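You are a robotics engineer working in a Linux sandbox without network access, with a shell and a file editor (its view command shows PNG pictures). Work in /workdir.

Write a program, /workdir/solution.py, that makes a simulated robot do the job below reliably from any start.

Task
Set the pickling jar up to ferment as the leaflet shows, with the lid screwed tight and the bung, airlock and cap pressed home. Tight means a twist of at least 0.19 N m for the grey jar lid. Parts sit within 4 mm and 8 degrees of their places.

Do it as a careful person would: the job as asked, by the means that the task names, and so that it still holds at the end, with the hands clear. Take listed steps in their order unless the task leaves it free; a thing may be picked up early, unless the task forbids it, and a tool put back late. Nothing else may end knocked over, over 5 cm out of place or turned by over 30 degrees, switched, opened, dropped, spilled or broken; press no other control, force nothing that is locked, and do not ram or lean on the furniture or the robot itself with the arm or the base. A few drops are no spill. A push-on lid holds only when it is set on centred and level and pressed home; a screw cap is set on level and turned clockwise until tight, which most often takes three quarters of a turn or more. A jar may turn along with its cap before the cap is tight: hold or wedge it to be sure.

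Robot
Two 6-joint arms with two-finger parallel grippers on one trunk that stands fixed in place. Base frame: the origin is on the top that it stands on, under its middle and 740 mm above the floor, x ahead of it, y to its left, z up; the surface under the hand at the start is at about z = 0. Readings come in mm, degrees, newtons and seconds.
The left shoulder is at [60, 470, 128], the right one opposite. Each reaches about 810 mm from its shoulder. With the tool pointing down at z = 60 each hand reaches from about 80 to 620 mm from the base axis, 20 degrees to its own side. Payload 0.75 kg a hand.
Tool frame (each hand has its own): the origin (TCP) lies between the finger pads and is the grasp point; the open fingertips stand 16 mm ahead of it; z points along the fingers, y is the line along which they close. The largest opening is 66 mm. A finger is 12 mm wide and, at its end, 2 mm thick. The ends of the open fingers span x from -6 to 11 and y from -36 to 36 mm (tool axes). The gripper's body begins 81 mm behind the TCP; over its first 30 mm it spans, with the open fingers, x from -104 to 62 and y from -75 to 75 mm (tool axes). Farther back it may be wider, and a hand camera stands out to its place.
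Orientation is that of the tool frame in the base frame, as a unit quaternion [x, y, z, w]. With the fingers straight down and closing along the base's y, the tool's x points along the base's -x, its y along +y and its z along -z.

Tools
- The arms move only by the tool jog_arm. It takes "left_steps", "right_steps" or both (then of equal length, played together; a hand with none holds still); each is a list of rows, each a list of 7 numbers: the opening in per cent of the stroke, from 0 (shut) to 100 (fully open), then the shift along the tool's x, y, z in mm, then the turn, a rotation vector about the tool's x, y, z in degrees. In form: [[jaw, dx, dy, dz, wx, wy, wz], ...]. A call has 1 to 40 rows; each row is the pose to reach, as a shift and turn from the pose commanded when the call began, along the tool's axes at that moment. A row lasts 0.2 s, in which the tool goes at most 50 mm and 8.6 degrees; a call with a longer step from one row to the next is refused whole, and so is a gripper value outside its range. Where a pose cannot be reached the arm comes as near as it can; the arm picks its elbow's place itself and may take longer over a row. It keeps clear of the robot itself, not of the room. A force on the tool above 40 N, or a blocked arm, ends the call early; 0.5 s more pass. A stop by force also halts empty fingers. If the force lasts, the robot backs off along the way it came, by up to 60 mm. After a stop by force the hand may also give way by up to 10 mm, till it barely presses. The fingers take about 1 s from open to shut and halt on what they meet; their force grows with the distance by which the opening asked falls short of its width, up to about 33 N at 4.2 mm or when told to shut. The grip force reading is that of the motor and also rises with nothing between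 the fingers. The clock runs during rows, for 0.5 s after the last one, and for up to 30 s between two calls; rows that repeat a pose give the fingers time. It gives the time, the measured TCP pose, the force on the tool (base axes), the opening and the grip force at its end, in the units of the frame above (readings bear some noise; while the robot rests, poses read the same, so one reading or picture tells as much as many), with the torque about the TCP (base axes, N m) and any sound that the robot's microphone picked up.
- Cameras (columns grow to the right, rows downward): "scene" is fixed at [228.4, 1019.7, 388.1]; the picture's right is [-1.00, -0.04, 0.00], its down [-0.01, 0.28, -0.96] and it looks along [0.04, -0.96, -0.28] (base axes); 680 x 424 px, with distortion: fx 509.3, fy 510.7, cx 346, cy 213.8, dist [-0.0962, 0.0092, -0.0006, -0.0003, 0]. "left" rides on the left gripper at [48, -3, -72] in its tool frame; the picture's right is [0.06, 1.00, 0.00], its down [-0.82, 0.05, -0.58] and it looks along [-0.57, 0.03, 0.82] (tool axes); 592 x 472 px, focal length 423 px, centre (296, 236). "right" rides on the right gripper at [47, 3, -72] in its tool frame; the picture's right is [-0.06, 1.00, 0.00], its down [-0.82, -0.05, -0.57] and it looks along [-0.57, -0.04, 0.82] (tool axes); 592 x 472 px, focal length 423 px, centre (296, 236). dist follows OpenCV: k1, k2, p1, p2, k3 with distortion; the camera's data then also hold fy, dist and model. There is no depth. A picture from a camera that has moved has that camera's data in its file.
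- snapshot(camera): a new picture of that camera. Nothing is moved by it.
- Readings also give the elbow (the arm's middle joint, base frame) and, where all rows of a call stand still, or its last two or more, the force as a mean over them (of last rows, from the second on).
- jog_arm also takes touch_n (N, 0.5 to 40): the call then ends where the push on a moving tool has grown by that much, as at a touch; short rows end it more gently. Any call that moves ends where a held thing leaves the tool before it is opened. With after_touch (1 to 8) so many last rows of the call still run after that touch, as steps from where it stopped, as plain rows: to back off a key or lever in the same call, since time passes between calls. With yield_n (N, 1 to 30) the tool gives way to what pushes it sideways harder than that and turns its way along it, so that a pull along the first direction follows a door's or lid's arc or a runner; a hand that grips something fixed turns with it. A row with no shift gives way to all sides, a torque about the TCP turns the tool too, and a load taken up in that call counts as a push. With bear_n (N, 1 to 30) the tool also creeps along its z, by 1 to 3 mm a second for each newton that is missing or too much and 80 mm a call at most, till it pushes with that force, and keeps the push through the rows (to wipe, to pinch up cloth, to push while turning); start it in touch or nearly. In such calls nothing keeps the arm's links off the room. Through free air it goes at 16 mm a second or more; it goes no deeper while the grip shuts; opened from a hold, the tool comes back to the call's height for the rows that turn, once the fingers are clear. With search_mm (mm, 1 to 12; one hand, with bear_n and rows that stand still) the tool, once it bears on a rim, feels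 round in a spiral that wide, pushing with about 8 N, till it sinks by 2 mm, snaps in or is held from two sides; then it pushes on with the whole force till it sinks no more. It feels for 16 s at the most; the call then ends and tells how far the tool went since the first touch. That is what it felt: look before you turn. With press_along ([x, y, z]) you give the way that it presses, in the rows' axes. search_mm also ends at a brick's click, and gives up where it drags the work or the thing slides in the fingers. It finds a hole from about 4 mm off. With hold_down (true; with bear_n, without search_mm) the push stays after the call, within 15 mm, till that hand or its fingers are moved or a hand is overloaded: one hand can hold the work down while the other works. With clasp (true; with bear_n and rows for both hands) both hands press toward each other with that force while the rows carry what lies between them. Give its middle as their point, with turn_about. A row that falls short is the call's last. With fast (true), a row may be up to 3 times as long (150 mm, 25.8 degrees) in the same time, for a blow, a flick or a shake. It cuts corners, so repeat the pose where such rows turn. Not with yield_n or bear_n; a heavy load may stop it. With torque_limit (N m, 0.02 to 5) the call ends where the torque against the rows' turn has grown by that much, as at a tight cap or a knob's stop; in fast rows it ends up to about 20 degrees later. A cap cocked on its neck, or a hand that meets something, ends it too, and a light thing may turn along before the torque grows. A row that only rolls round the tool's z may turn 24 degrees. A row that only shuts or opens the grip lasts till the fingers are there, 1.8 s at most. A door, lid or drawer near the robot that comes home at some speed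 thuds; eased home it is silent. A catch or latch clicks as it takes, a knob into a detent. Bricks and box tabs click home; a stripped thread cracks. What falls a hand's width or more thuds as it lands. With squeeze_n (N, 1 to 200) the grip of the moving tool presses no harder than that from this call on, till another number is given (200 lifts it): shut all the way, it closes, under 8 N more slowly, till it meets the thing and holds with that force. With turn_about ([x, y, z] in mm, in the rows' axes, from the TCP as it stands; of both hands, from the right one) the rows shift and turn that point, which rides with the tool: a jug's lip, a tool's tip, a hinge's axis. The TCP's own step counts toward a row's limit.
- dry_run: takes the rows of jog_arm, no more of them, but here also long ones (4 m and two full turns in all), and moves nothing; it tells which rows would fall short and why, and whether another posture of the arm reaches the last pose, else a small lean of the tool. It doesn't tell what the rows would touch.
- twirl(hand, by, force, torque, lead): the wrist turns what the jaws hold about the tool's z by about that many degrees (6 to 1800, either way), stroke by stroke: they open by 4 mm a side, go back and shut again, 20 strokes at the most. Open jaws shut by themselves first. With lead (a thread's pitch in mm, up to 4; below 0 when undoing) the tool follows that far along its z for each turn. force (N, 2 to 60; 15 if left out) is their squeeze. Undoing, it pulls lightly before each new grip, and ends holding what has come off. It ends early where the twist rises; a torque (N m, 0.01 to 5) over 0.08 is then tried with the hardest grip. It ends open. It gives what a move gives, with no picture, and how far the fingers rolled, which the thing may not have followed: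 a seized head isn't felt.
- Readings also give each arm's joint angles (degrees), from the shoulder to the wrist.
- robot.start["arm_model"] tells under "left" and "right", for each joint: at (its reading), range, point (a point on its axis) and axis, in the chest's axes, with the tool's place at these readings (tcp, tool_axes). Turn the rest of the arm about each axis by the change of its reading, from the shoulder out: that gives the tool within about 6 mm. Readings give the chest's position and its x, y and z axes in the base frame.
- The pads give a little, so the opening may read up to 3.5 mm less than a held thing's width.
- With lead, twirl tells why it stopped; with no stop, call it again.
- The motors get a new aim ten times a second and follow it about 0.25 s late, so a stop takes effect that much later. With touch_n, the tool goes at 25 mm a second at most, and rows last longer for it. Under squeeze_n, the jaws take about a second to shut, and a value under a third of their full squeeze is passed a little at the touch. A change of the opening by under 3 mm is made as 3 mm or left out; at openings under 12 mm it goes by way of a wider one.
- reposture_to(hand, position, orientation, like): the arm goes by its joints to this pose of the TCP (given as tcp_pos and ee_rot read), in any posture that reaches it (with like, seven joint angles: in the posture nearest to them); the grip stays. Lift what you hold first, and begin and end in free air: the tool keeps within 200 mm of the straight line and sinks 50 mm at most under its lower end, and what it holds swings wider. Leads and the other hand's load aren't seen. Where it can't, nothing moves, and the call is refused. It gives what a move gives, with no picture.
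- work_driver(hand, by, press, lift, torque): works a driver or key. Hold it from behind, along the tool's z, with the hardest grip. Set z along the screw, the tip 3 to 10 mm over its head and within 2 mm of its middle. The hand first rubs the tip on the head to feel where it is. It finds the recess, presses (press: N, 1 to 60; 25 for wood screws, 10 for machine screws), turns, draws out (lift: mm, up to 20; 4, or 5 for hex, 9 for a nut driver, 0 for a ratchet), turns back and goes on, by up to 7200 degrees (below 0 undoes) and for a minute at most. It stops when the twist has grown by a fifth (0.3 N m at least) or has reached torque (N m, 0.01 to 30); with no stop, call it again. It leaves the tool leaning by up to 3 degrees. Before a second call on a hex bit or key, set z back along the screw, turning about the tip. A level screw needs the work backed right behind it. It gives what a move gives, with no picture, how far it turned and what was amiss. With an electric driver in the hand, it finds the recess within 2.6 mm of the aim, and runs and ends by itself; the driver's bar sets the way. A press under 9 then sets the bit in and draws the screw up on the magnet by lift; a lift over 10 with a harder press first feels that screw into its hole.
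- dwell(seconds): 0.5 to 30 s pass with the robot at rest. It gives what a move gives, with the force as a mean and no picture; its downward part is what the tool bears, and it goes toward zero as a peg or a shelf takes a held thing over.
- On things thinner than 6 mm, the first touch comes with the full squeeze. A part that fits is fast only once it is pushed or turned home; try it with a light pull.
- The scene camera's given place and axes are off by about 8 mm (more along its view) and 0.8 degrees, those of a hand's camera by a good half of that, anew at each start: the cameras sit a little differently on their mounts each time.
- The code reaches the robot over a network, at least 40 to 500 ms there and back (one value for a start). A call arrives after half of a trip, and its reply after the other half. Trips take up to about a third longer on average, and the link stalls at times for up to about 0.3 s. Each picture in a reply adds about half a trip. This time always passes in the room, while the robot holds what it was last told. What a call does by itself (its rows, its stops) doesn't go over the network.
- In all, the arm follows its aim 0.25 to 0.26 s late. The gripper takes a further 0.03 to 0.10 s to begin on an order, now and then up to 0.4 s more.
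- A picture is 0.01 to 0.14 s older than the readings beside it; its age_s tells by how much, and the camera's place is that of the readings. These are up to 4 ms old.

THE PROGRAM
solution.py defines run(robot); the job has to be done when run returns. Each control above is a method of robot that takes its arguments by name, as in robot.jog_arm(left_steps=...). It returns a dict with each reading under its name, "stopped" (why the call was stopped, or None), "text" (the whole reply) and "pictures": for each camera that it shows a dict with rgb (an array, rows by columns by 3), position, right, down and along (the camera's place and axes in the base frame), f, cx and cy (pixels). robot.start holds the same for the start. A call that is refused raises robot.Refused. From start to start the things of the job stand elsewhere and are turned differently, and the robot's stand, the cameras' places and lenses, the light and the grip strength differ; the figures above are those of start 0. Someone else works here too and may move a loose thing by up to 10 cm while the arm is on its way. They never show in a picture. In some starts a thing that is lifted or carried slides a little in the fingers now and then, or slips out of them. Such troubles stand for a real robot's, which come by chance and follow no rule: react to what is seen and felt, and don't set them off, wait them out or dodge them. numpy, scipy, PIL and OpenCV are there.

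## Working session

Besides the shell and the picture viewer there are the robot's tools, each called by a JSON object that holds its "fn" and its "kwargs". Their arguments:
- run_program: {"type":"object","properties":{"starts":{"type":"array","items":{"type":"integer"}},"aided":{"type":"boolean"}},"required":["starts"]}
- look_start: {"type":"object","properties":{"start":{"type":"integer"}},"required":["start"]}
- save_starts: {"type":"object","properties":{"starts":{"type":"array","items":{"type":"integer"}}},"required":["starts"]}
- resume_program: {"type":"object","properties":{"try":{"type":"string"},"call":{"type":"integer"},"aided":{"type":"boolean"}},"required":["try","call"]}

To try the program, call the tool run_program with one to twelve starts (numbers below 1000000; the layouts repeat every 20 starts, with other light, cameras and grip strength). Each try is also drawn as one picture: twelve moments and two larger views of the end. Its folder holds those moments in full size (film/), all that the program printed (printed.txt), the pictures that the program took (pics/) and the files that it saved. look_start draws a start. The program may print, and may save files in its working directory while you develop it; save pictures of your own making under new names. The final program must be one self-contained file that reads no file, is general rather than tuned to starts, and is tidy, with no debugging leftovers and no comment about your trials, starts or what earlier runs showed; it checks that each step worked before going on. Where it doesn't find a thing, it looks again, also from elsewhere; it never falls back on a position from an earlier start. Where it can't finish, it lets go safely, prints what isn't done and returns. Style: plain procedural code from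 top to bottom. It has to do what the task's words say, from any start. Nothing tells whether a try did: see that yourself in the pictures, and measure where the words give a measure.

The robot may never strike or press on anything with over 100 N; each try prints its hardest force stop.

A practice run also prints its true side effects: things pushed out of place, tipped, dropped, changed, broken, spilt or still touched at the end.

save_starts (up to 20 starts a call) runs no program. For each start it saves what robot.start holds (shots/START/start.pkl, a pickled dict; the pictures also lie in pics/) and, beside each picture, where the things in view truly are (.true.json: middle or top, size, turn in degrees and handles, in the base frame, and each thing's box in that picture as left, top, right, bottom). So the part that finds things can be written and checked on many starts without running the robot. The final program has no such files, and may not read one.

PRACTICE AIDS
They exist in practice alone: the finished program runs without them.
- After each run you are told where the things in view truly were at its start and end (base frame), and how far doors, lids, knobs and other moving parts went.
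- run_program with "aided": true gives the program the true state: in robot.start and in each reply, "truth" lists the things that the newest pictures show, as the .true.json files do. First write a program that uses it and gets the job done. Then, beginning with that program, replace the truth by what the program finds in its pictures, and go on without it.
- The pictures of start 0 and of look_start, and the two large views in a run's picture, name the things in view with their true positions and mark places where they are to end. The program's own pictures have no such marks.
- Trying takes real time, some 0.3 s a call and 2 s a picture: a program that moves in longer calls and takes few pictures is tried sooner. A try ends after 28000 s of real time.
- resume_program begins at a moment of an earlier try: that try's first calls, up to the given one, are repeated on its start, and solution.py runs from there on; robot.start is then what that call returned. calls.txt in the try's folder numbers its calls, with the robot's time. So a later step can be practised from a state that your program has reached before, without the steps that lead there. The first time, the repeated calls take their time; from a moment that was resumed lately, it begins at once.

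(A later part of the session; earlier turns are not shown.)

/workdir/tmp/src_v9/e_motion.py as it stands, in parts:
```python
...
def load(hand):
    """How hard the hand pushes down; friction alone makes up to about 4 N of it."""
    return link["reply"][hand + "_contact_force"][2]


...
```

```bash
cd /workdir && cat src/f_looking.py src/g_planning.py
```

```text
# ------------------------------------------------------------------- looking

# Views that cover the table, for the left hand: x, y, yaw, tilt.  The right hand mirrors them.
SURVEY = [(320, 200, -175, -15), (265, 185, -110, 0), (365, 175, -65, 5), (235, 335, -5, -10), (200, 270, 20, -5),
          (305, 170, 110, -15)]
SECOND_SURVEY = [(250, 330, 150, -10), (340, 330, -20, -15), (330, 160, -10, 12), (340, 150, -120, 5),
                 (190, 190, -60, -12), (230, 170, -150, -15)]
YAWS = np.arange(-180, 180, 15.0)

# The parts that are open at their base, with a radius that takes in the hole and some of its rim.
OPEN_END = {"float": 7.6, "cap": 19.2}
STEM = 18       # the length of the airlock's stem

# How a part may have slipped in the fingers: how far ahead, how far down, and by what angle.
SLIPS = [(0, 0, 0), (0, 4, 0), (0, 8, 0), (0, -4, 0), (0, 0, 10), (0, 0, -10), (0, 4, 20), (0, 4, -20)]
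WIDE_SLIPS = [(5, 2, 0), (-5, 2, 0), (0, 0, 25), (0, 0, -25), (0, 0, 40), (0, 0, -40)]

fitted = []     # names of the parts that are on the jar, from the bottom up


def survey_posture(hand, view):
    x, y, yaw, tilt = view
    return joints_for(hand, np.array([x, y * SIDE[hand], 290.0]), tool_frame(yaw * SIDE[hand], tilt))


def rest_posture(hand):
    """Out of the other arm's way, with the jar in view."""
    place = np.array([290.0, 430.0 * SIDE[hand], 300.0])
    way = (things["jar"]["at"] if "jar" in things else np.array([300.0, 0.0, 0.0])) - place
    tilt = np.clip(angle_between(way - 130 * UP, -UP) - 28, 0, 25)
    return joints_for(hand, place, tool_frame(bearing(way), tilt))


def make_room(hand):
    """Take the other arm out of this one's way."""
    travel(OTHER[hand], rest_posture(OTHER[hand]))


def best_view(hands, point, distance, yaw, tilt=0):
    """The hand and the posture that show a point, as nearly from this yaw and tilt as is easy."""
    tilts, yaws = np.meshgrid(np.arange(-20, 61, 10.0), YAWS)
    frames, views = tool_frame(yaws.ravel(), tilts.ravel()), []
    for hand in hands:
        eye = mount[hand] + distance * CAMERA_TURN[hand] @ unit(np.array([0, -0.15, 1]))
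        q = joints_for(hand, point - frames @ eye, frames)
        cost = strain(hand, q) + (angle_between(heading(yaws), heading(yaw)) / 40).ravel() ** 2
        cost += ((tilts.ravel() - tilt) / 30) ** 2 + np.where(clearance(hand, q, FULL_OPENING) > 18, 0, np.inf)
        views.append((cost.min(), hand, q[cost.argmin()]))
    cost, hand, q = min(views, key=lambda view: view[0])
    if not np.isfinite(cost):
        raise Trouble("no hand can look there")
    return hand, q


def snapshot(hand):
    return call("snapshot", camera=hand)["pictures"][hand]["rgb"]


def in_view(picture, thing):
    camera = camera_of(picture)
    depth = ((thing["at"] - camera[0]) @ camera[1])[2]
    reach = FOCAL * RADIUS[thing["kind"]] / max(depth, 1)
    return 40 < depth < 900 and np.all(abs(project(camera, thing["at"]) - CENTRE) < CENTRE + 0.5 * reach)


def unobstructed(picture, thing, others):
    """The picture with everything masked that stands in front of the thing."""
    camera, clear = camera_of(picture), picture["clear"].copy()
    way = thing["at"] - camera[0]
    for other in others:
        offset = other["at"] - camera[0]
        if 0 < offset @ unit(way) < size(way) and size(np.cross(offset, unit(way))) < 130:
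            clear *= 1 - cv2.dilate(silhouette(other, camera), np.ones((5, 5), np.uint8))
    return clear


def measure_grip(picture):
    """Measure how the held part lies in the hand, where it may have slid or swung."""
    hand, q = picture["hand"], picture["q"]
    part, frame = in_world(hand, q, held[hand]), tool_pose(hand, q)[1]
    fit = fit_outline(picture, part, (), play=(1.5, 1.5, 1), lean=2)
    squeezed = part["kind"] == "bung"
    for ahead, sink, lean in SLIPS if squeezed else SLIPS + WIDE_SLIPS:
        if fit["support"] < 0.7:
            guess = dict(part, at=part["at"] - ahead * frame[:, 0] - sink * UP,
                         axis=rotation(lean * frame[:, 1]) @ part["axis"])
            tried = fit_outline(picture, guess, (), play=(3, 3, 3), lean=4, reaches=(12, 8, 5, 3, 2, 1.5))
            fit = tried if tried["support"] > fit["support"] + 0.12 else fit
    held[hand]["support"] = fit["support"]
    if fit["support"] > 0.6:
        # The camera judges distance badly, most of all of the squeezed bung, and parts mostly slide downward.
        part = in_tool(hand, q, fit)
        moved = part["at"] + part["lever"] * part["axis"] - part["pinch"]
        doubt = unit(part["pinch"] - mount[hand]) * (2.5 if squeezed else 1.0)
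        likely = np.eye(3) + 9 * np.outer(frame[2], frame[2])
        misjudged = doubt @ np.linalg.solve(likely + np.outer(doubt, doubt), moved)
        held[hand] = dict(part, at=part["at"] - doubt * (misjudged if squeezed else np.clip(misjudged, -1.2, 1.2)))
    return fit  #DEV


def in_front(thing):
    """All that may hide a thing; the airlock does not hide the float inside it."""
    see_through = ("block", "airlock") if thing["kind"] == "float" else ("block",)
    carried = [in_world(hand, joints(hand), part) for hand, part in held.items()]
    return [other for other in things.values() if other is not thing and other["kind"] not in see_through] + carried


def in_place(picture, fit, thing):
    """Whether an outline lies in the direction in which the map has the thing."""
    view = thing["at"] - camera_of(picture)[0]
    return size(np.cross(fit["at"] - thing["at"], unit(view))) < 7 + 0.015 * size(view)


def take_look(hand):
    """Take a picture and bring all that it shows up to date; it lists the things that were seen."""
    picture = new_picture(hand, joints(hand), opening(hand), snapshot(hand))
    picture["seen"] = {}
    if hand in held:
        measure_grip(picture)
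    for name, thing in things.items():
        if name == "block" or not in_view(picture, thing):
            continue
        if name not in fitted:
            fit = examine(picture, thing, 12, in_front(thing))
        elif size(thing["at"] - camera_of(picture)[0]) < 330:
            fit = dict(fit_outline(picture, thing, in_front(thing), play=(2, 2, 4)), score=0.6)
            if name == fitted[-1] and fit["support"] < 0.6:
                wide = fit_outline(picture, thing, in_front(thing), play=(4, 4, 4), reaches=(14, 9, 5, 3, 2, 1.5))
                fit = dict(wide, score=0.6) if wide["support"] > 0.7 else fit
        else:
            continue
        picture.setdefault("fits", {})[name] = fit  #DEV
        plain = fit["shown"] > 0.25 and fit["support"] > np.clip(1.1 - fit["score"], 0.55, 0.8)
        if plain and in_place(picture, fit, thing):
            picture["seen"][name] = fit
            record(picture, fit, thing)
    adjust()
    return picture


def spot_part(picture, name):
    """Put a part on the map if the picture shows it on the table."""
    kind = KIND[name]
    for fit in sorted(search(picture, kind, fallen=True), key=merit, reverse=True):
        twins = [things[twin] for twin in NAMES[kind] if twin in things and twin != name]
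        if all(size(fit["at"] - twin["at"]) > 30 for twin in twins):
            things[name] = settle_on_table(fit)
            record(picture, fit, things[name])
            adjust()
            return True
    return False


def centre_on_jar():
    for name in fitted:
        things[name] = dict(things[name], at=np.r_[things["jar"]["at"][:2], things[name]["at"][2]])


def jar_elsewhere(picture):
    if "jar" not in things or "jar" in picture["seen"]:
        return False
    return any(not in_place(picture, fit, things["jar"]) for fit in search(picture, "jar"))


def look(hand, expected=()):
    """Look, and once more when the arm has come to rest if the picture is not as expected."""
    picture = take_look(hand)
    if expected and not set(expected) & set(picture["seen"]) or jar_elsewhere(picture):
        link["reply"] = call("dwell", seconds=0.7)
        picture = take_look(hand)
        if jar_elsewhere(picture):
            spot_part(picture, "jar")
            centre_on_jar()
            raise Trouble("the jar has been moved")
    return picture


def look_from(hand, q, expected=()):
    make_room(hand)
    jaw[hand] = FULL_OPENING
    travel(hand, q)
    return look(hand, expected)


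def survey():
    """Look over the table with both hands, and find the parts."""
    shots = [(hand, joints(hand), link["reply"]["pictures"][hand]["rgb"]) for hand in HANDS]
    for hand in HANDS:
        take_aim(hand)
    for views in (SURVEY, SECOND_SURVEY):
        for view in views:
            follow({hand: [survey_posture(hand, view)] for hand in HANDS})
            shots += [(hand, joints(hand), snapshot(hand)) for hand in HANDS]
        for hand in HANDS:
            measure_mount(hand, [rgb for own, _, rgb in shots if own == hand], opening(hand))
        map_table([new_picture(hand, q, opening(hand), rgb) for hand, q, rgb in shots])
        if all(name in things for names in NAMES.values() for name in names if name != "block"):
            break
    follow({hand: [rest_posture(hand)] for hand in HANDS})


def outward(point):
    """The yaw in which the nearer arm reaches out to a point."""
    return bearing(point - SHOULDER["left" if point[1] > 0 else "right"])


def find_again(name, near):
    """Search for a part: around a point first, then all over the table.  Tells whether it was found."""
    near = near * [1, 1, 0]
    views = [best_view(HANDS, near, 400, outward(near) + turn, -10) for turn in (0, 100, -100)]
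    views += [(hand, survey_posture(hand, view)) for hand in HANDS for view in SURVEY + SECOND_SURVEY]
    for hand, q in views:
        try:
            if spot_part(look_from(hand, q), name):
                note('found', name, things[name]['at'], things[name]['axis'])  #DEV
                return True
        except Trouble as trouble:
            print(f"{name}: a view is left out, as {trouble}")
    return False


def look_closely(name, yaw, tilt):
    return look_from(*best_view(HANDS, things[name]["at"], 180, yaw, tilt), [name])


def outward_first(yaws, point):
    return sorted(yaws, key=lambda yaw: -heading(yaw) @ heading(outward(point)))


def study_pose(name):
    """Settle how a part rests, from a view that shows both its ends; an unclear view is followed by another."""
    thing, kind = things[name], KIND[name]
    ahead, turns = (bearing(thing["axis"]), [-90, 90]) if lying(thing) else (outward(thing["at"]), [0, 80, -80])
    for yaw in outward_first(ahead + np.array(turns), thing["at"]):
        picture = look_closely(name, yaw, -20 if lying(thing) else 15)
        guesses = likely_poses(picture, kind, project(camera_of(picture), thing["at"]), RESTING[kind], 45)
        fits = [examine(picture, guess, 45, in_front(thing), reaches=(12, 8, 5, 3, 2, 1.5)) for guess in guesses]
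        fits.append(examine(picture, thing, 12, in_front(thing)))
        note('   poses', [(np.round(f['axis'], 1).tolist(), round(f['score'], 2), round(float(f['support']), 2)) for f in fits])  #DEV
        fit = max(fits, key=merit)
        if convincing(fit):
            break
    else:
        raise Trouble(f"the {name} is not where it was")
    if kind == "airlock" and lying(fit):
        fit = find_stem(picture, fit)
    things[name] = settle_on_table(fit)
    record(picture, fit, things[name])
    if kind in OPEN_END:
        find_open_end(name)


def find_stem(picture, fit):
    """Tell the ends of the lying airlock apart: its stem sticks out of the cup at one of them."""
    cup = fit["at"] + STEM / 2 * fit["axis"]
    stems = cup + np.multiply.outer(np.outer([-1, 1], np.linspace(32, 42, 8)), fit["axis"])
    behind, ahead = sample(picture["colours"]["neutral"], project(camera_of(picture), stems)).mean(1)
    note('   stem', behind, ahead)  #DEV
    return dict(fit, at=2 * cup - fit["at"], axis=-fit["axis"]) if ahead > behind + 0.2 else fit


def find_open_end(name):
    """Tell the ends of the float or the cap apart: the closed one is evenly bright."""
    thing = things[name]
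    for yaw in outward_first(bearing(thing["axis"]) + np.array([0, 180]), thing["at"]):
        picture = look_closely(name, yaw, 20)
        fit, camera = picture["seen"].get(name), camera_of(picture)
        facing = unit(camera[0] - fit["at"]) @ fit["axis"] if fit else 0
        if abs(facing) > 0.4:
            end = fit["at"] + np.sign(facing) * fit["axis"] * TALL[name] / 2
            face = end + np.multiply.outer(np.linspace(2, OPEN_END[name], 8), spokes_about(fit["axis"]))
            dark, bright = np.percentile(sample(picture["image"], project(camera, face)).sum(-1) + 10, [10, 90])
            note('   open end', facing, dark / bright)  #DEV
            thing["axis"] = thing["axis"] * np.sign(facing) * (1 if dark > 0.66 * bright else -1)
            return
    raise Trouble(f"no end of the {name} can be seen")


# ------------------------------------------------------------------ planning

# Each kind's grips: their heights above the part's base, their depth in the fingers, their width.
# Only the airlock can go on the jar by its second grip; the others serve to right a fallen part.
GRIP = {"plate": ([20], 10, 12.8), "weight": ([10], 10, 47.6), "lid": ([37], 7, 43.8), "collar": ([10.5], 10, 57.4),
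        "bung": ([20.5, 15], 10, 29.7), "airlock": ([52, 33], 8, 36), "float": ([30, 17], 10.5, 21.8),
        "cap": ([10.5, 7], 10, 43.6)}
TILTS = np.arange(-135, 136, 5.0)
STAND_OFF = 65
DETOUR = 3.5    # what it costs to set a part down on its way

setbacks = []   # hands and postures with which the present step has failed


def base_of(thing):
    return thing["at"] - thing["axis"] * TALL[thing["kind"]] / 2


def grip_pose(thing, height, depth, yaw, tilt):
    """The tool's pose for a grip; yaw and tilt count from the part's own axis."""
    axis = thing["axis"]
    frame = spin(2, bearing(axis) * lying(thing)) @ spin(1, angle_between(UP, axis)) @ tool_frame(yaw, tilt)
    return base_of(thing) + np.multiply.outer(height, axis) - depth * frame[..., 2], frame


def grip_costs(hand, thing, grip, skip, rise=None):
    """What each height and tilt (rows) and each yaw (columns) costs at a thing, and the postures.

    The hand comes along its fingers, or, with rise, from that far straight above.
    """
    heights, depth, width = grip
    height, tilt, yaw = (g.reshape(-1, len(YAWS)) for g in np.meshgrid(heights, TILTS, YAWS, indexing="ij"))
    place, frame = grip_pose(thing, height, depth, yaw, tilt)
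    away = -STAND_OFF * frame[..., 2] if rise is None else rise * UP
    near, far = joints_for(hand, place, frame), joints_for(hand, place + away, frame)
    width = min(width + (11 if rise is None else 5), FULL_OPENING)
    lowest = place[..., 2] + 16 * frame[..., 2, 2] - 5 * abs(frame[..., 2, 0]) - (width / 2 + 2) * abs(frame[..., 2, 1])
    slant, airlock = angle_between(frame[..., 2], -UP), thing["kind"] == "airlock"
    allowed = slant < (91 if airlock and not lying(thing) else 56)
    allowed &= (height == heights[0]) | airlock | (rise is None)
    cost = strain(hand, near) + 0.5 * strain(hand, far) + 20 * frame[..., 2, 1] ** 2 + (height != heights[0])
    cost += abs(abs(tilt) - 60) / 60 if airlock else slant ** 2 / 800
    if thing["kind"] == "plate" and rise is not None:
        # The arm gives least along its reach; a rub in that direction must not swing the plate.
        cost += 0.8 * np.cos(np.radians(near[..., 5])) ** 2
    cost += sum(3 * (abs(near - q).max(-1) < 35) for own, q in setbacks if own == hand)
    usable = np.isfinite(cost) & allowed & (lowest > 1) & (abs(near - far).max(-1) < 45)
    if usable.any():
        gap = np.minimum(*(clearance(hand, q[usable], width, skip=skip) for q in (near, far)))
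        room = 16 if rise is None else np.clip(gap.max(), 4, 16)
        cost[usable] += np.where(gap > -5, 4 * np.maximum(1 - gap / room, 0) ** 2, np.inf)
    return np.where(usable, cost, np.inf), near


def best_grip(kind, starts, ends):
    """The cheapest hand, grip and yaws, given each hand's costs where the part is and where it goes."""
    heights, tilts = (g.ravel() for g in np.meshgrid(GRIP[kind][0], TILTS, indexing="ij"))
    plans = []
    for hand in HANDS:
        (first, pick), (second, put) = starts[hand], ends[hand]
        roll = abs(pick[:, :, None, 5] - put[:, None, :, 5]) + abs(pick[:, :, None, 5] - joints(hand)[5]) / 2
        total = first[:, :, None] + second[:, None, :] + roll / 400
        k, i, j = np.unravel_index(total.argmin(), total.shape)
        plans.append({"hand": hand, "height": heights[k], "tilt": tilts[k], "pick": YAWS[i], "put": YAWS[j],
                      "cost": total[k, i, j]})
    return min(plans, key=lambda plan: plan["cost"])


def free_spots(kind, tilts, skip=()):
    """Places on the table where a part could be set down at these tilts."""
    grid = np.array([[x, y, 0.0] for x in range(140, 501, 40) for y in range(-320, 321, 40)])
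    room = room_gap(grid + 10 * UP, skip) - max(RADIUS[kind], TALL[kind] / 2)
    spots = []
    for i in np.argsort(-np.minimum(room, 70) + abs(grid[:, 1]) / 20):
        if room[i] > 25 and all(size(grid[i] - spot) > 75 for spot in spots):
            spots.append(grid[i])
    poses = resting_poses(kind, tilts, 45)
    return [new_thing(kind, spot + height * UP, axis) for spot in spots[:16] for axis, height in poses]


def plan_move(name, goal, rise):
    """How to take a part to its goal: directly, or first to a spot from where that goes better."""
    thing = things[name]
    kind = thing["kind"]
    starts = {hand: grip_costs(hand, thing, GRIP[kind], [name]) for hand in HANDS}
    ends = {hand: grip_costs(hand, goal, GRIP[kind], [name] + fitted[-1:], rise) for hand in HANDS}
    best = dict(best_grip(kind, starts, ends), spot=None)
    tilts = [tilt for tilt in RESTING[kind] if tilt == 0 or tilt == 90 and thing["axis"][2] < 0.5]
    spots = free_spots(kind, tilts, [name]) if best["cost"] > DETOUR + 1 else []
    tables = [{hand: grip_costs(hand, spot, GRIP[kind], [name]) for hand in HANDS} for spot in spots]
    ease = np.array([np.ravel([table[hand][0].min(1) for hand in HANDS]) for table in tables + [ends]])
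    hops = np.min(ease[:-1, None] + ease, -1)
    onward = np.minimum(hops[:, -1], np.min(DETOUR + 0.7 * hops[:, :-1] + hops[:, -1], 1, initial=np.inf))
    for spot, table, rest in zip(spots, tables, onward):
        first = best_grip(kind, starts, table)
        if DETOUR + 0.7 * first["cost"] + rest < best["cost"]:
            best = dict(first, spot=spot, cost=DETOUR + 0.7 * first["cost"] + rest)
    if not np.isfinite(best["cost"]):
        raise Trouble(f"no hand can take the {name} to its place")
    return best


def plan_touch(name, grip):
    """The hand, yaw and tilt with which a part on the jar is best reached from above."""
    costs = np.array([grip_costs(hand, things[name], grip, [name], 40)[0] for hand in HANDS])
    costs += TILTS[:, None] ** 2 / 250
    for k, hand in enumerate(HANDS):
        costs[k] += angle_between(heading(YAWS), -tool_pose(hand, joints(hand))[1][:, 0]) / 400
    k, i, j = np.unravel_index(costs.argmin(), costs.shape)
    if not np.isfinite(costs.min()):
        raise Trouble(f"no hand can reach the {name}")
    return HANDS[k], YAWS[j], TILTS[i]


def plan_strokes():
    """The hand and the tilt that turn the lid best, with the first and the last yaw of a stroke."""
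    (height,), depth, _ = GRIP["lid"]
    yaws, plans = np.arange(360, -360, -4.0), []
    for hand in HANDS:
        for tilt in np.arange(-45, 46, 5.0):
            q = joints_for(hand, *grip_pose(things["lid"], height, depth, yaws, tilt))
            cost = strain(hand, q) + np.where(clearance(hand, q, FULL_OPENING, skip=["lid"]) > 3, 0, np.inf)
            ends = np.flatnonzero(np.r_[True, (cost[1:] > 3) | (abs(np.diff(q, axis=0)).max(1) > 20), True])
            k = np.argmax(np.diff(ends))
            first, last = ends[k] + 1, ends[k + 1] - 1
            if last - first > 8:
                price = cost[first:last].mean() + abs(tilt) / 4 + 100 / (last - first)
                plans.append((price, hand, tilt, yaws[first], yaws[last]))
    if not plans:
        raise Trouble("no hand can turn the lid")
    return min(plans)[1:]
```

```bash
cd /workdir && cat src/h_handling.py src/i_job.py
```

```text
# ------------------------------------------------------------------ handling

def holds(hand):
    """Whether something is between the fingers; the rubber bung gives by several mm."""
    return opening(hand) > 0.4 * GRIP[held[hand]["kind"]][2]


def check_grip(hand):
    if not holds(hand):
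        raise Trouble("the part is not in the fingers")


def confirm(hand, name):
    """Look at a part on the table from close by; it has to be where the map has it."""
    thing, fit = things[name], look(hand, [name])["seen"].get(name)
    if fit is None:
        raise Trouble(f"the {name} is not where it was")
    if lying(thing):
        thing["axis"] = settle_on_table(fit)["axis"]


def pick_up(name, plan):
    hand, kind = plan["hand"], KIND[name]
    _, depth, width = GRIP[kind]

    def posture(back):
        return joints_for(hand, *grip_pose(things[name], plan["height"], depth + back, plan["pick"], plan["tilt"]))

    make_room(hand)
    jaw[hand] = FULL_OPENING
    travel(hand, posture(STAND_OFF))
    confirm(hand, name)
    widths = np.minimum(width + np.array([30, 20, 11]), FULL_OPENING)
    jaw[hand] = float(max(widths, key=lambda w: min(clearance(hand, posture(0), w, skip=[name]), 10)))
    slide(hand, posture(26), 0.6)
    confirm(hand, name)
    slide(hand, posture(0), 0.3)
    trim(hand, posture(0), np.array([0, 0, depth]), (1.0, 1.0, 1.0))
    set_jaw(hand, 0, squeeze_n=14 if kind == "bung" else 200)
    if not 0.65 * width < opening(hand) < width + 4:
        raise Trouble(f"the fingers have not closed on the {name} as they should")
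    part = in_tool(hand, joints(hand), things.pop(name))
    at, axis, lever = part["at"] * [1, 0, 1], unit(part["axis"] * [1, 0, 1]), plan["height"] - TALL[kind] / 2
    held[hand] = dict(part, name=name, at=at, axis=axis, lever=lever, pinch=at + lever * axis)
    note('gripped', name, opening(hand), part['at'], part['axis'])  #DEV
    lift(hand, 45)
    check_grip(hand)


def holding_posture(hand, base, axis, frame):
    """The posture, near the given tool frame, that puts the held part's base and axis there."""
    part = held[hand]
    frame = swing(frame @ part["axis"], axis) @ frame
    return joints_for(hand, base - frame @ base_of(part), frame)


def let_go(hand):
    """Open the fingers and take them up and away; tells where the part was left."""
    if load(hand) > 5:
        relax(hand)
    part = in_world(hand, joints(hand), held.pop(hand))
    set_jaw(hand, GRIP[part["kind"]][2] + {"weight": 9, "float": 5}.get(part["kind"], 18))
    lift(hand, 70)
    jaw[hand] = FULL_OPENING
    return part


def set_down(hand, spot, frame):
    """Leave the held part at a spot on the table."""
    def posture(height):
        return holding_posture(hand, base_of(spot) + height * UP, spot["axis"], frame)

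    travel(hand, posture(35))
    check_grip(hand)
    look(hand)
    lower(hand, posture, (3, 0, -2))
    part = let_go(hand)
    things[part["name"]] = new_thing(spot["kind"], [*part["at"][:2], spot["at"][2]], spot["axis"])


def put_aside(hand):
    """Set the held part down at the nearest easy spot: as it was laid out, or else leaning or lying."""
    kind, q = held[hand]["kind"], joints(hand)
    frames = spin(2, YAWS) @ tool_pose(hand, q)[1]
    for tilt in (RESTING[kind][0], 25, 90):
        options = []
        for spot in free_spots(kind, [tilt]):
            for frame in frames:
                goal = holding_posture(hand, base_of(spot), spot["axis"], frame)
                cost = strain(hand, goal) + size(goal - q) / 100 + 3 * tool_pose(hand, goal)[1][2, 2]
                options.append((cost, goal, spot, frame))
        for cost, goal, spot, frame in sorted(options, key=lambda option: option[0]):
            if np.isfinite(cost) and clearance(hand, goal, opening(hand) + 10) > 3:
                return set_down(hand, spot, frame)
    raise Trouble(f"there is no room to set the {held[hand]['name']} down")


# ------------------------------------------------------------------- the job

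# The leaflet's steps: what each part is centred on, and the height of its base where it
# enters, where the fingers leave it and where it ends.
STEPS = {
    "plate": ("jar", 126, 88, 88),
    "first weight": ("plate", 124, 104, 92),
    "second weight": ("plate", 124, 107, 107),
    "lid": ("jar", 126, 116, 110),
    "collar": ("lid", 160, 130, 130),
    "bung": ("lid", 160, 149, 148),
    "airlock": ("bung", 172, 156, 155),
    "float": ("airlock", 229, 214, 191.5),
    "cap": ("airlock", 229, 219, 217.7),
}
DROPPED_IN = ("first weight", "float")
HIDE_THE_JAR = ("plate", "lid", "airlock")

# Where the fingertips press a part home: above its base, ahead of the TCP, and how far apart.
PRESS = {"bung": ([24], 16, 19), "airlock": ([67], 16, 0), "cap": ([16.3], 16, 0)}
THREAD_PITCH = 4.0
THREAD_TURN = 360 * (STEPS["lid"][2] - STEPS["lid"][3]) / THREAD_PITCH
TIGHT = 0.42    # N m at the wrist: about twice what is asked, since friction is part of the reading

# Where to try a part's entry, in mm ahead of and beside its place as the camera looks.
NUDGES = [(0, 0), (0, 0), (-2.5, 0), (2.5, 0), (0, 2), (0, -2), (-5, 0), (5, 0)]

thread = {}     # how far the lid has been turned


def on_jar(name, height):
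    """The part as it stands on the jar with its base at this height."""
    kind = KIND[name]
    return new_thing(kind, [*things[STEPS[name][0]]["at"][:2], height + TALL[kind] / 2], UP, 0.8)


def locate_jar():
    """Find the jar afresh, and centre all that is fitted on it."""
    if not find_again("jar", things["jar"]["at"] if "jar" in things else np.array([300.0, 0.0, 0.0])):
        raise Trouble("the jar is nowhere to be seen")
    foot = base_of(things["jar"])
    for turn in (55, -55):
        centre_on_jar()
        look_from(*best_view(HANDS, foot, 330, outward(foot) + turn, 10), ["jar"])
    centre_on_jar()


def study_jar(hand, yaw, tilt):
    """Look at the jar from two sides, so that this hand knows just where it is."""
    target, distance = (things[fitted[-1]]["at"], 190) if "lid" in fitted else (things["jar"]["at"] - 35 * UP, 290)
    stack, seen = {"jar", *fitted}, set()
    for turn in (55, -55):
        seen |= set(look_from(*best_view([hand], target, distance, yaw + turn, tilt), stack)["seen"])
    if not stack & seen:
        raise Trouble("the jar is not where it was")


def put_on_jar(name, plan):
    """Bring the held part into its place."""
    hand, frame = plan["hand"], tool_frame(plan["put"], plan["tilt"])
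    _, entry, release, end = STEPS[name]
    nudge, seen, stack = np.zeros(3), set(), {"jar", *fitted}
    slack = 9 if KIND[name] == "weight" else 4.5    # a weight slides down the plate's post by itself

    def posture(height):
        return holding_posture(hand, base_of(on_jar(name, height)) + nudge, UP, frame)

    look(OTHER[hand])
    travel(hand, posture(entry + 25))
    for attempt, (ahead, beside) in enumerate(NUDGES):
        nudge = spin(2, plan["put"]) @ [ahead, beside, 0]
        check_grip(hand)
        seen |= set(look(hand)["seen"])
        if angle_between(frame @ held[hand]["axis"], UP) > 22 or attempt and held[hand]["support"] < 0.6:
            raise Trouble(f"the {name} has swung in the fingers")
        slide(hand, posture(entry + 6), 0.3)
        check_grip(hand)
        seen |= set(look(hand)["seen"])
        if not seen & stack and "jar" not in look(OTHER[hand], ["jar"])["seen"]:
            raise Trouble("the jar is not in sight")
        trim(hand, posture(entry + 5), base_of(held[hand]), (0.6, 2.5, 0.8))
        state(hand, 'after trim')  #DEV
        seat = [release] if name in DROPPED_IN else [release + 2, release - 0.5, release - 2.5]
        lower(hand, posture, [entry - 4, *seat])
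        check_grip(hand)
        state(hand, 'down')  #DEV
        if base_of(in_world(hand, joints(hand), held[hand]))[2] < release + slack:
            break
        slide(hand, posture(entry + 14), 0.3)
    else:
        raise Trouble(f"the {name} does not go in")
    let_go(hand)
    things[name] = on_jar(name, end if name in DROPPED_IN else release)
    fitted.append(name)


def seated(name, hand=None):
    """Whether the topmost part sits where it should: as this hand sees it now, or else from elsewhere."""
    part = things[name]
    for turn in ([None] if hand else []) + [60, -60, 0]:
        if turn is None:
            picture = look(hand)
        else:
            picture = look_from(*best_view(HANDS, part["at"], 180, outward(part["at"]) + turn, -20), fitted)
        fit, below = picture["seen"].get(name), things[STEPS[name][0]]
        if fit and size((fit["at"] - below["at"])[:2]) < 4.5 and abs(fit["at"][2] - part["level"][0]) < 5:
            colour = SHAPES[part["kind"]][0]
            share = match_colour(picture, fit, 2, unobstructed(picture, fit, in_front(part)))[0]
            note('   seated', name, share, fit['support'], fit['at'] - part['at'])  #DEV
            if colour in ("pale", "grey", "clear") or share > 0.12:
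                return True
    return False


def check_seated(name, hand):
    if not seated(name, hand):
        raise Trouble(f"the {name} is not seen in its place")


def press_home(name):
    """Press on a part with the fingertips until it snaps in."""
    (height,), depth, width = PRESS[name]
    hand, yaw, tilt = plan_touch(name, PRESS[name])
    tip = np.array([4.5 * np.clip(tilt / 10, -1, 1), 0, depth])
    note('press', hand, yaw, tilt)  #DEV

    def posture(above):
        frame = tool_frame(yaw, tilt)
        return joints_for(hand, base_of(things[name]) + (height + above) * UP - frame @ tip, frame)

    make_room(hand)
    travel(hand, posture(40))
    check_seated(name, hand)
    if heard("snap"):
        return
    travel(hand, posture(40))
    set_jaw(hand, width, squeeze_n=200)
    slide(hand, posture(6), 0.4)
    trim(hand, posture(5), tip, (0.7, 2.5, 1.0))
    lower(hand, posture, (0, -2, -4))
    for force in range(14, 70, 12 if setbacks else 7):
        sunk = tool_pose(hand, joints(hand))[0][2] - tool_pose(hand, posture(0))[0][2]
        stopped = bear(hand, np.array([posture(sunk)] * 3), tip, force)
        note('    bear', sunk, link['reply'][hand + '_contact_force'], tool_pose(hand, joints(hand))[0] - tool_pose(hand, posture(0))[0], stopped, sounds[-1])  #DEV
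        if stopped or heard("snap") or sunk < -14:
            break
    relax(hand)
    lift(hand, 55)
    set_jaw(hand, FULL_OPENING)
    if not heard("snap"):
        raise Trouble(f"the {name} has not snapped in")
    things[name] = on_jar(name, STEPS[name][3])
    check_seated(name, hand)


def turn_lid(hand, tilt, yaw, last):
    """Turn the gripped lid clockwise from one yaw toward another; tells the yaw reached and whether it is tight.

    The hand pushes down harder as the twist grows, which keeps the jar from turning along.
    """
    _, depth, width = GRIP["lid"]
    centre, twist, strained = np.array([0, 0, depth]), 0.0, 0.0
    place, frame = tool_pose(hand, joints(hand))
    pivot, leaning = place + frame @ centre, abs(tilt) > 10
    while yaw > last and abs(opening(hand) - width) < 5:
        step = min(4 if twist > 0.16 else 8 if leaning else 16, yaw - last)
        place, frame = tool_pose(hand, joints(hand))
        pivot[2] = (place + frame @ centre)[2]
        turns = np.linspace(0, step, 3)
        frames = tool_frame(yaw - turns, tilt)
        places = pivot - frames @ centre - np.outer(turns / 360 * THREAD_PITCH, UP)
        force = (7 if leaning else 10) + 30 * max(twist, 0) + max(thread["turned"] - THREAD_TURN - 50, 0) / 8
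        if bear(hand, joints_for(hand, places, frames), centre, min(force, 26)):
            break
        twist = link["reply"][hand + "_ft_torque"][2]
        yaw, strained = yaw - step, strained + step if twist > 0.7 * TIGHT else 0
        thread["turned"] += step
        note('    turn', thread['turned'], 'twist', twist, 'at', place + frame @ centre - things['lid']['at'], link['reply'][hand + '_contact_force'], sounds[-1])  #DEV
        if twist > 1.5 * TIGHT or thread["turned"] > 0.75 * THREAD_TURN and (twist > TIGHT or strained > 40):
            return yaw, True
    return yaw, False


def screw_down():
    """Screw the lid down, stroke by stroke, until it is tight."""
    (height,), depth, _ = GRIP["lid"]
    hand, tilt, first, last = plan_strokes()
    note('screw', hand, tilt, first, last)  #DEV

    def posture(yaw, above=0):
        return joints_for(hand, *grip_pose(things["lid"], height + above, depth, yaw, tilt))

    def hover():
        return raised(hand, posture(first), nominal_pose(hand, posture(first, 45))[0][2])

    make_room(hand)
    travel(hand, hover())
    check_seated("lid", hand)
    travel(hand, hover())
    for _ in range(int(2 * THREAD_TURN / (first - last)) + 2):
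        slide(hand, posture(first), 0.4)
        if "lid" not in look(hand, ["lid"])["seen"]:
            raise Trouble("the lid is not between the fingers")
        trim(hand, posture(first), np.array([0, 0, depth]), (0.7, 1.5, 0.7))
        set_jaw(hand, 0, squeeze_n=200)
        yaw, tight = turn_lid(hand, tilt, first, last)
        relax(hand)
        set_jaw(hand, FULL_OPENING)
        sunk = min(thread["turned"], THREAD_TURN) / 360 * THREAD_PITCH
        middle = STEPS["lid"][2] - sunk + TALL["lid"] / 2
        things["lid"] = new_thing("lid", np.r_[things["lid"]["at"][:2], middle], UP, 0.8)
        if tight:
            lift(hand, 70)
            thread["tight"] = True
            return check_seated("lid", hand)
        follow({hand: posture(np.linspace(yaw, first, 30), 5)})
    raise Trouble("the lid does not get tight")


def move_part(name):
    """Take a part to the jar, or to a spot from where it can be taken there."""
    _, entry, release, _ = STEPS[name]
    if lying(things[name]) or setbacks and len(RESTING[KIND[name]]) > 1:
        study_pose(name)
    plan = plan_move(name, on_jar(name, release), entry - release + 25)
    note('plan', name, *(v if k != 'spot' or v is None else (v['at'], v['axis']) for k, v in plan.items()))  #DEV
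    hand, spot = plan["hand"], plan["spot"]
    if spot:
        pick_up(name, plan)
        return set_down(hand, spot, grip_pose(spot, 0, 0, plan["put"], plan["tilt"])[1])
    if name in HIDE_THE_JAR or abs(plan["tilt"]) > 35:
        study_jar(hand, plan["put"], plan["tilt"])
    pick_up(name, plan)
    sounds.clear()
    if name == "lid":
        thread.update(turned=0, tight=False)
    put_on_jar(name, plan)
    if name != "lid" and name not in PRESS:
        check_seated(name, hand)


def free_hands():
    """Put aside what the hands still hold, and lift them clear."""
    for hand in HANDS:
        if hand in held and not holds(hand):
            del held[hand]
        if hand not in held and jaw[hand] < FULL_OPENING:
            set_jaw(hand, opening(hand) + 12)
        if clearance(hand, joints(hand), opening(hand), held.get(hand)) < 25:
            lift(hand, 60)
        take_aim(hand)
        if hand in held:
            put_aside(hand)


def found_on_jar(name):
    """Whether a part that has gone out of sight sits in its place after all."""
    if name not in fitted:
        things[name] = on_jar(name, STEPS[name][3 if name in DROPPED_IN else 2])
        fitted.append(name)
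    if not seated(name):
        del things[fitted.pop()]
    return name in fitted


def track_down(name, near):
    """Find out where the jar and a part are; the part first where it was lost, then everywhere."""
    over_jar = name in fitted or near[2] > 100 and size((near - things["jar"]["at"])[:2]) < 130
    if name not in fitted:
        things.pop(name, None)
    locate_jar()
    return over_jar and found_on_jar(name) or find_again(name, near) or found_on_jar(name)


def fit_part(name):
    """Do one step of the leaflet, taking stock and starting afresh whenever something goes wrong."""
    setbacks.clear()
    near, misses = None if name in things else base_of(things["jar"]), 0
    for _ in range(12):
        try:
            if near is not None:
                free_hands()
                if not track_down(name, near):
                    misses += 1
                    if misses == 2:
                        break
                    raise Trouble(f"the {name} is nowhere to be seen")
                near = None
            if name not in fitted:
                move_part(name)
            if name == "lid" and name in fitted and not thread["tight"]:
                screw_down()
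            if name in PRESS and name in fitted:
                press_home(name)
            if name in fitted:
                return
        except Trouble as trouble:
            print(f"{name}: {trouble}")
            note('TROUBLE', trouble)  #DEV
            hand = max(HANDS, key=lambda h: size(joints(h) - rest_posture(h)))
            setbacks.append((hand, joints(hand)))
            if near is None:
                near = things[name]["at"] if name in things else tool_pose(hand, joints(hand))[0]
    raise Trouble(f"the {name} could not be fitted")


def start_up(robot):
    link.update(robot=robot, reply=robot.start)
    for store in (things, sightings, leaflet, held, fitted, sounds, setbacks):
        store.clear()
    thread.update(turned=0, tight=False)
    for hand in HANDS:
        errors[hand], mount[hand] = np.zeros(len(ERROR_SPREAD)), CAMERA_PLACE[hand]
        aim[hand], jaw[hand], drag[hand] = joints(hand), FULL_OPENING, np.zeros((2, 6))


def run(robot):
    start_up(robot)
    todo = list(STEPS)
    try:
        survey()
        if "jar" not in things:
            locate_jar()
        while todo:
            fit_part(todo[0])
            report(todo[0])  #DEV
            todo.pop(0)
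    except Trouble as trouble:
        print(f"Stopped, as {trouble}.")
    try:
        free_hands()
        for hand in HANDS:
            make_room(hand)
    except Trouble as trouble:
        print(f"The hands are not back at rest, as {trouble}.")
    print("Not done: " + ", ".join(todo) if todo else "The fermenter is set up.")
```

```bash
cd /workdir && for s in 260 261; do echo == $s; grep -n -i -B3 -A3 "out of reach" runs/028_start$s/printed.txt | cut -c1-260 | head -60; done; cat dev/t_plan.py
```

```text
== 260
1:second weight: the move was stopped (the pose is out of reach)
2:second weight: the move was stopped (the pose is out of reach)
3-The fermenter is set up.
4-1689s real, cpu 63
== 261
1-first weight: the move was stopped (stopped in row 5 (left hand): the held thing left the tool; the commanded pose is now the measured one)
2:first weight: the move was stopped (the pose is out of reach)
3:first weight: the move was stopped (the pose is out of reach)
4-float: the float is not where it was
5-The fermenter is set up.
6-1623s real, cpu 57
exec(open('/workdir/dev/lib.py').read())
def note(*a): pass
def fake_reply(Q):
    r={}
    for h,q in Q.items():
        m=-SIDE[h];r[h+'_joint angles']=np.insert(q*[m,1,1,m,1,m],2,0);r[h+'_tcp_pos']=nominal_pose(h,q)[0];r[h+'_opening']=66
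    return r
for st in map(int,sys.argv[1:]):
    reset();fitted.clear();held.clear()
    for a,b in zip((things,leaflet,errors,mount),pickle.load(open(f'/workdir/tmp/world{st}.pkl','rb'))): a.update(b)
    Q={h:rest_posture(h) for h in HANDS};link['reply']=fake_reply(Q);out=[f"rest{max(strain(h,Q[h]) for h in HANDS):.1f}"];t0=time.time()
    for h in HANDS: jaw[h]=66
    for name,(_,entry,release,end) in STEPS.items():
        for _ in range(3):
            try: plan=plan_move(name,on_jar(name,release),entry-release+25)
            except Trouble: out.append(name+' FAIL');break
            out.append(f"{name[:3]}:{plan['hand'][0]}{plan['tilt']:.0f}{'v' if plan['height']==33 else ''}({plan['cost']:.1f})"+('>' if plan['spot'] else ''))
            if plan['spot'] is None: break
            things[name]=plan['spot']
        things[name]=on_jar(name,release);fitted.append(name)
        try:
            if name=='lid': h,t,a,b=plan_strokes();out.append(f'[{h[0]}{t:.0f} {a-b:.0f}]')
            if name in PRESS: h,y,t=plan_touch(name,PRESS[name]);out.append(f'[{h[0]}{t:.0f}]')
        except Trouble: out.append('[FAIL]')
        things[name]=on_jar(name,end)
    print(st,' '.join(out),f'{time.time()-t0:.0f}s')
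```

```bash
cd /workdir && ls runs/028_start260 && head -c 1500 runs/028_start260/calls.txt; grep -l -i "meet the robot" -r runs/*/calls.txt runs/*/printed.txt 2>/dev/null | head; grep -n -i "reach" runs/027_start260/calls.txt runs/027_start261/calls.txt | cut -c1-400 | head
```

```text
calls.txt
dev.pkl
film
film.png
notes.txt
pics
printed.txt
solution.py
1 0.8 s reposture_to
2 1.7 s reposture_to
3 7.3 s jog_arm
4 8.8 s jog_arm
5 8.9 s snapshot
6 9.1 s snapshot
7 12.2 s jog_arm
8 12.4 s snapshot
9 12.6 s snapshot
10 15.2 s jog_arm
11 15.4 s snapshot
12 15.6 s snapshot
13 18.5 s jog_arm
14 18.7 s snapshot
15 18.9 s snapshot
16 21.0 s jog_arm
17 21.1 s snapshot
18 21.4 s snapshot
19 25.1 s jog_arm
20 25.3 s snapshot
21 25.5 s snapshot
22 58.4 s jog_arm
23 61.0 s jog_arm
24 65.3 s jog_arm
25 65.4 s snapshot
26 71.2 s jog_arm
27 73.7 s jog_arm
28 73.8 s snapshot
29 75.4 s dwell
30 75.5 s snapshot
31 81.3 s jog_arm
32 85.9 s jog_arm
33 86.1 s snapshot
34 87.7 s jog_arm
35 87.8 s snapshot
36 89.7 s jog_arm
37 91.3 s jog_arm
38 93.0 s jog_arm
39 93.1 s snapshot
40 96.9 s jog_arm
41 97.0 s snapshot
42 98.7 s jog_arm
43 98.8 s snapshot
44 99.3 s snapshot
45 100.4 s jog_arm
46 101.3 s jog_arm
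47 102.7 s jog_arm
48 106.3 s jog_arm
49 107.1 s jog_arm
50 108.2 s jog_arm
51 110.4 s jog_arm
52 112.3 s jog_arm
53 112.4 s snapshot
54 117.5 s jog_arm
55 117.7 s snapshot
56 119.3 s jog_arm
57 119.4 s snapshot
58 121.3 s jog_arm
59 122.7 s jog_arm
60 124.4 s jog_arm
61 124.6 s snapshot
62 130.4 s jog_arm
63 130.6 s snapshot
64 132.4 s jog_arm
65 132.6 s snapshot
66 134.3 s jog_arm
67 136.8 s jog_arm
68 138.4 s jog_arm
69 140.3 s jog_arm
70 140.4 s snapshot
71 145.5 s jog_arm
72 145.6 s snapshot
73 147.2 s jog_arm
74 147.4 s snapshot
75 149.0 s jog_arm
76 149.9 s reposture_to
77 151.7 s jog_arm
78 152.6 s reposture_to
79 153.4 s reposture_to
80 15runs/022_start201/printed.txt
```

```bash
cd /workdir && cat src/z_dev.py | head -80; python3 - <<'E'
import pickle,glob,numpy as np
d=pickle.load(open('runs/028_start260/dev.pkl','rb'))
print(type(d), d.keys() if isinstance(d,dict) else len(d))
if isinstance(d,dict):
    for k,v in d.items(): print(k,type(v),len(v) if hasattr(v,'__len__') else '')
E
```

```text
# ---- development only
import pickle, copy, time, traceback
np.set_printoptions(precision=1, suppress=True, linewidth=200)
DEV = {'log': [], 'lines': [], 'truth': {}, 'looks': [], 'n': 0, 't0': time.time()}


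class Tap:
    def __init__(s, robot):
        s.robot, s.start, s.Refused = robot, robot.start, robot.Refused
        s.add('start', {}, robot.start)

    def add(s, n, k, r):
        e = {a: b for a, b in r.items() if a not in ('pictures', 'text')}
        e['png'] = {c: cv2.imencode('.png', p['rgb'][:, :, ::-1])[1] for c, p in r.get('pictures', {}).items()}
        DEV['log'].append(dict(call=n, args=k, reply=e))
        if r.get('heard') or r.get('stopped'):
            note('   >>', n, r.get('heard'), str(r.get('stopped'))[:110])
        for t in r.get('truth') or []:
            key = t['name'].split()[-1]
            DEV['truth'].setdefault(key, []).append((len(DEV['log']), t))

    def __getattr__(s, n):
        def f(**k):
            DEV['n'] += 1
            r = getattr(s.robot, n)(**k)
            s.add(n, k, r)
            return r
        return f


def note(*a):
    DEV['lines'].append(f"[{DEV['n']} {link['reply']['clock']:.0f}] " + ' '.join(str(np.round(x, 2)) if isinstance(x, float) else str(x) for x in a))


def state(hand, what):
    r = link['reply']
    part = in_world(hand, joints(hand), held[hand])
    entry = base_of(on_jar(part['name'], STEPS[part['name']][2]))
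    note('  ', what, 'base', base_of(part) - entry, 'tilt', np.degrees(part['axis'][:2]), 'F', r.get(hand + '_mean force', r[hand + '_contact_force']), 'Mz', r[hand + '_ft_torque'][2], 'open', opening(hand))


def latest(kind):
    rows = DEV['truth'].get(kind)
    if not rows:
        return []
    return [t for n, t in rows if n == rows[-1][0]]


def report(name):
    jar = latest('jar')
    if not jar:
        note('placed', name, things[name]['at'])
    else:
        c = np.array(jar[0]['centre']) * [1, 1, 0]
        ts = [t for t in latest(things[name]['kind']) if size((np.array(t['centre']) - c)[:2]) < 60]
        note('placed', name, 'mine', things[name]['at'] - things['jar']['at'] * [1, 1, 0], 'true', [((np.array(t['centre']) - c).tolist(), t.get('tilt'), t.get('yaw')) for t in ts], 'jar', jar[0]['centre'], jar[0]['yaw'])


plain_look, plain_run, plain_grip = take_look, run, measure_grip


def measure_grip(picture):
    picture['part'] = plain_grip(picture)


def take_look(hand):
    before = copy.deepcopy((dict(things), dict(held), dict(errors), dict(mount), list(fitted)))
    p = plain_look(hand)
    DEV['looks'].append(dict(n=DEV['n'], i=len(DEV['log']) - 1, hand=hand, q=p['q'], opening=opening(hand), before=before, fits=p.get('fits', {}), part=p.get('part'), other=joints(OTHER[hand])))
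    text = ' '.join(f"{n[:6]}:{f['support']:.2f}/{f['shown']:.1f}{np.round(f['at'] - before[0][n]['at'], 1)}" for n, f in p.get('fits', {}).items() if f['shown'] > 0 and (n in fitted[-2:] or n == 'jar' or size(f['at'] - camera_of(p)[0]) < 190) and n in before[0])
    if hand in held:
        text += f" part {p['part']['support']:.2f} {held[hand]['at']} {np.degrees(held[hand]['axis'][:2])}"
        ts = [t for t in latest(held[hand]['kind']) if t['centre'][2] > 60]
        if ts and latest('jar'):
            w = in_world(hand, p['q'], held[hand])
            text += f" mine {w['at'] - things['jar']['at'] * [1, 1, 0]} true {np.array(max(ts, key=lambda t: t['centre'][2])['centre']) - np.array(latest('jar')[0]['centre']) * [1, 1, 0]} tilt {ts[0].get('tilt')}"
    note('   look', hand[0], text)
    return p
<class 'dict'> dict_keys(['log', 'looks', 'sightings', 'errors', 'mount', 'things', 'leaflet', 'lag'])
log <class 'list'> 425
looks <class 'list'> 96
sightings <class 'list'> 291
errors <class 'dict'> 2
mount <class 'dict'> 2
things <class 'dict'> 11
leaflet <class 'dict'> 2
lag <class 'dict'> 2
```

```bash
cd /workdir && grep -n -i -B6 -A2 "out of reach" runs/028_start260/notes.txt | cut -c1-420 | head -60;  grep -n -i -B6 -A2 "out of reach" runs/028_start261/notes.txt | cut -c1-420 | head -60
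```

```text
31-[70 140]    look l plate:0.96/0.9[-1.1  0.4 -0.5] first :0.93/0.9[-1.4  0.2  1.2]
32-[70 140]    seated first weight 0.0 0.92622954 [ 0.2 -0.1  1.1]
33-[70 140] placed first weight mine [-0.6 -1.3 99.6] true [([-1.0, -1.0, 100.0], 0, -60.0)] jar [193.0, -58.0, 63.0] -125.0
34-[70 140] plan second weight left 10 -5.0 -90.0 150.0 1.08 None
35-[72 146]    look l second:0.98/1.0[0.2 0.4 1.2]
36-[74 147]    look l second:0.96/1.0[-0.2  0.8  0.7]
37:[76 150] TROUBLE the move was stopped (the pose is out of reach)
38-[82 160]    look r jar:0.98/1.0[ 1.  -1.6  7.5] plate:0.93/0.9[-1.1 -1.2  2.8] first :0.75/0.9[-0.6 -1.7  3.3]
39-[82 160] found jar [193.8 -55.7  43. ] [0. 0. 1.]
--
43-[89 180] found second weight [187.7 350.8   7.5] [0. 0. 1.]
44-[91 183]    look l second:0.97/1.0[-1.2  0.4  1.6]
45-[91 183]    poses [([-0.0, 0.0, 1.0], 0.93, 0.97), ([0.9, 0.5, -0.1], 0.47, 0.3), ([-0.9, -0.5, 0.1], 0.46, 0.36), ([-0.3, -0.9, 0.2], 0.45, 0.3), ([-0.9, -0.5, 0.1], 0.46, 0.36), ([-0.0, 0.0, 1.0], 0.93, 0.97)]
46-[91 183] plan second weight left 10 -5.0 0.0 60.0 0.96 None
47-[93 187]    look l second:0.95/1.0[-0.3  0.8  1.6]
48-[95 188]    look l second:0.99/1.0[-0.2  0.2  0.5]
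49:[97 191] TROUBLE the move was stopped (the pose is out of reach)
50-[103 203]    look r jar:1.00/1.0[-0.5 -2.3  8. ] plate:0.91/0.9[-1.1 -3.   0.6] first :0.77/0.9[-1.9 -2.7  0.3]
51-[103 203] found jar [194.1 -55.8  43. ] [0. 0. 1.]
32-[77 145] found first weight [203.4 380.3   7.5] [0. 0. 1.]
33-[79 149]    look l first :0.93/1.0[-0.  -0.1  0.4]
34-[79 149]    poses [([-0.0, 0.0, 1.0], 0.92, 0.92), ([-0.5, -0.9, -0.0], 0.46, 0.35), ([0.5, 0.8, -0.1], 0.46, 0.32), ([0.0, 1.0, -0.1], 0.48, 0.24), ([0.5, 0.8, -0.1], 0.46, 0.32), ([-0.0, 0.0, 1.0], 0.92, 0.92)]
35-[79 149] plan first weight left 10 -5.0 -75.0 -165.0 0.77 None
36-[81 153]    look l first :0.84/1.0[0.2 0.5 0.8]
37-[83 155]    look l first :0.95/1.0[-0.3  0.7  0.3]
38:[85 157] TROUBLE the move was stopped (the pose is out of reach)
39-[91 167]    look r jar:1.00/1.0[-0.5 -2.   5.6] plate:0.96/1.0[-0.7 -3.2 -0.3]
40-[91 167] found jar [168.4 -28.9  43. ] [0. 0. 1.]
--
44-[98 188] found first weight [203.5 380.1   7.5] [0. 0. 1.]
45-[100 192]    look l first :0.93/1.0[-0.1 -0.1  1.4]
46-[100 192]    poses [([-0.0, 0.0, 1.0], 0.93, 0.93), ([0.5, 0.9, -0.2], 0.46, 0.29), ([-0.5, -0.8, -0.0], 0.46, 0.31), ([1.0, -0.2, 0.0], 0.47, 0.36), ([-0.5, -0.8, -0.0], 0.46, 0.31), ([-0.0, 0.0, 1.0], 0.92, 0.93)]
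47-[100 192] plan first weight left 10 15.0 -150.0 -165.0 3.1 None
48-[102 199]    look l first :0.85/1.0[0.9 0.8 0.7]
49-[104 200]    look l first :0.95/1.0[0.3 0.2 0.8]
50:[106 203] TROUBLE the move was stopped (the pose is out of reach)
51-[112 212]    look r jar:0.98/1.0[-0.3 -1.   4.3] plate:0.94/1.0[-1.  -2.5 -0.2]
52-[112 212] found jar [168.6 -29.   43. ] [0. 0. 1.]
```

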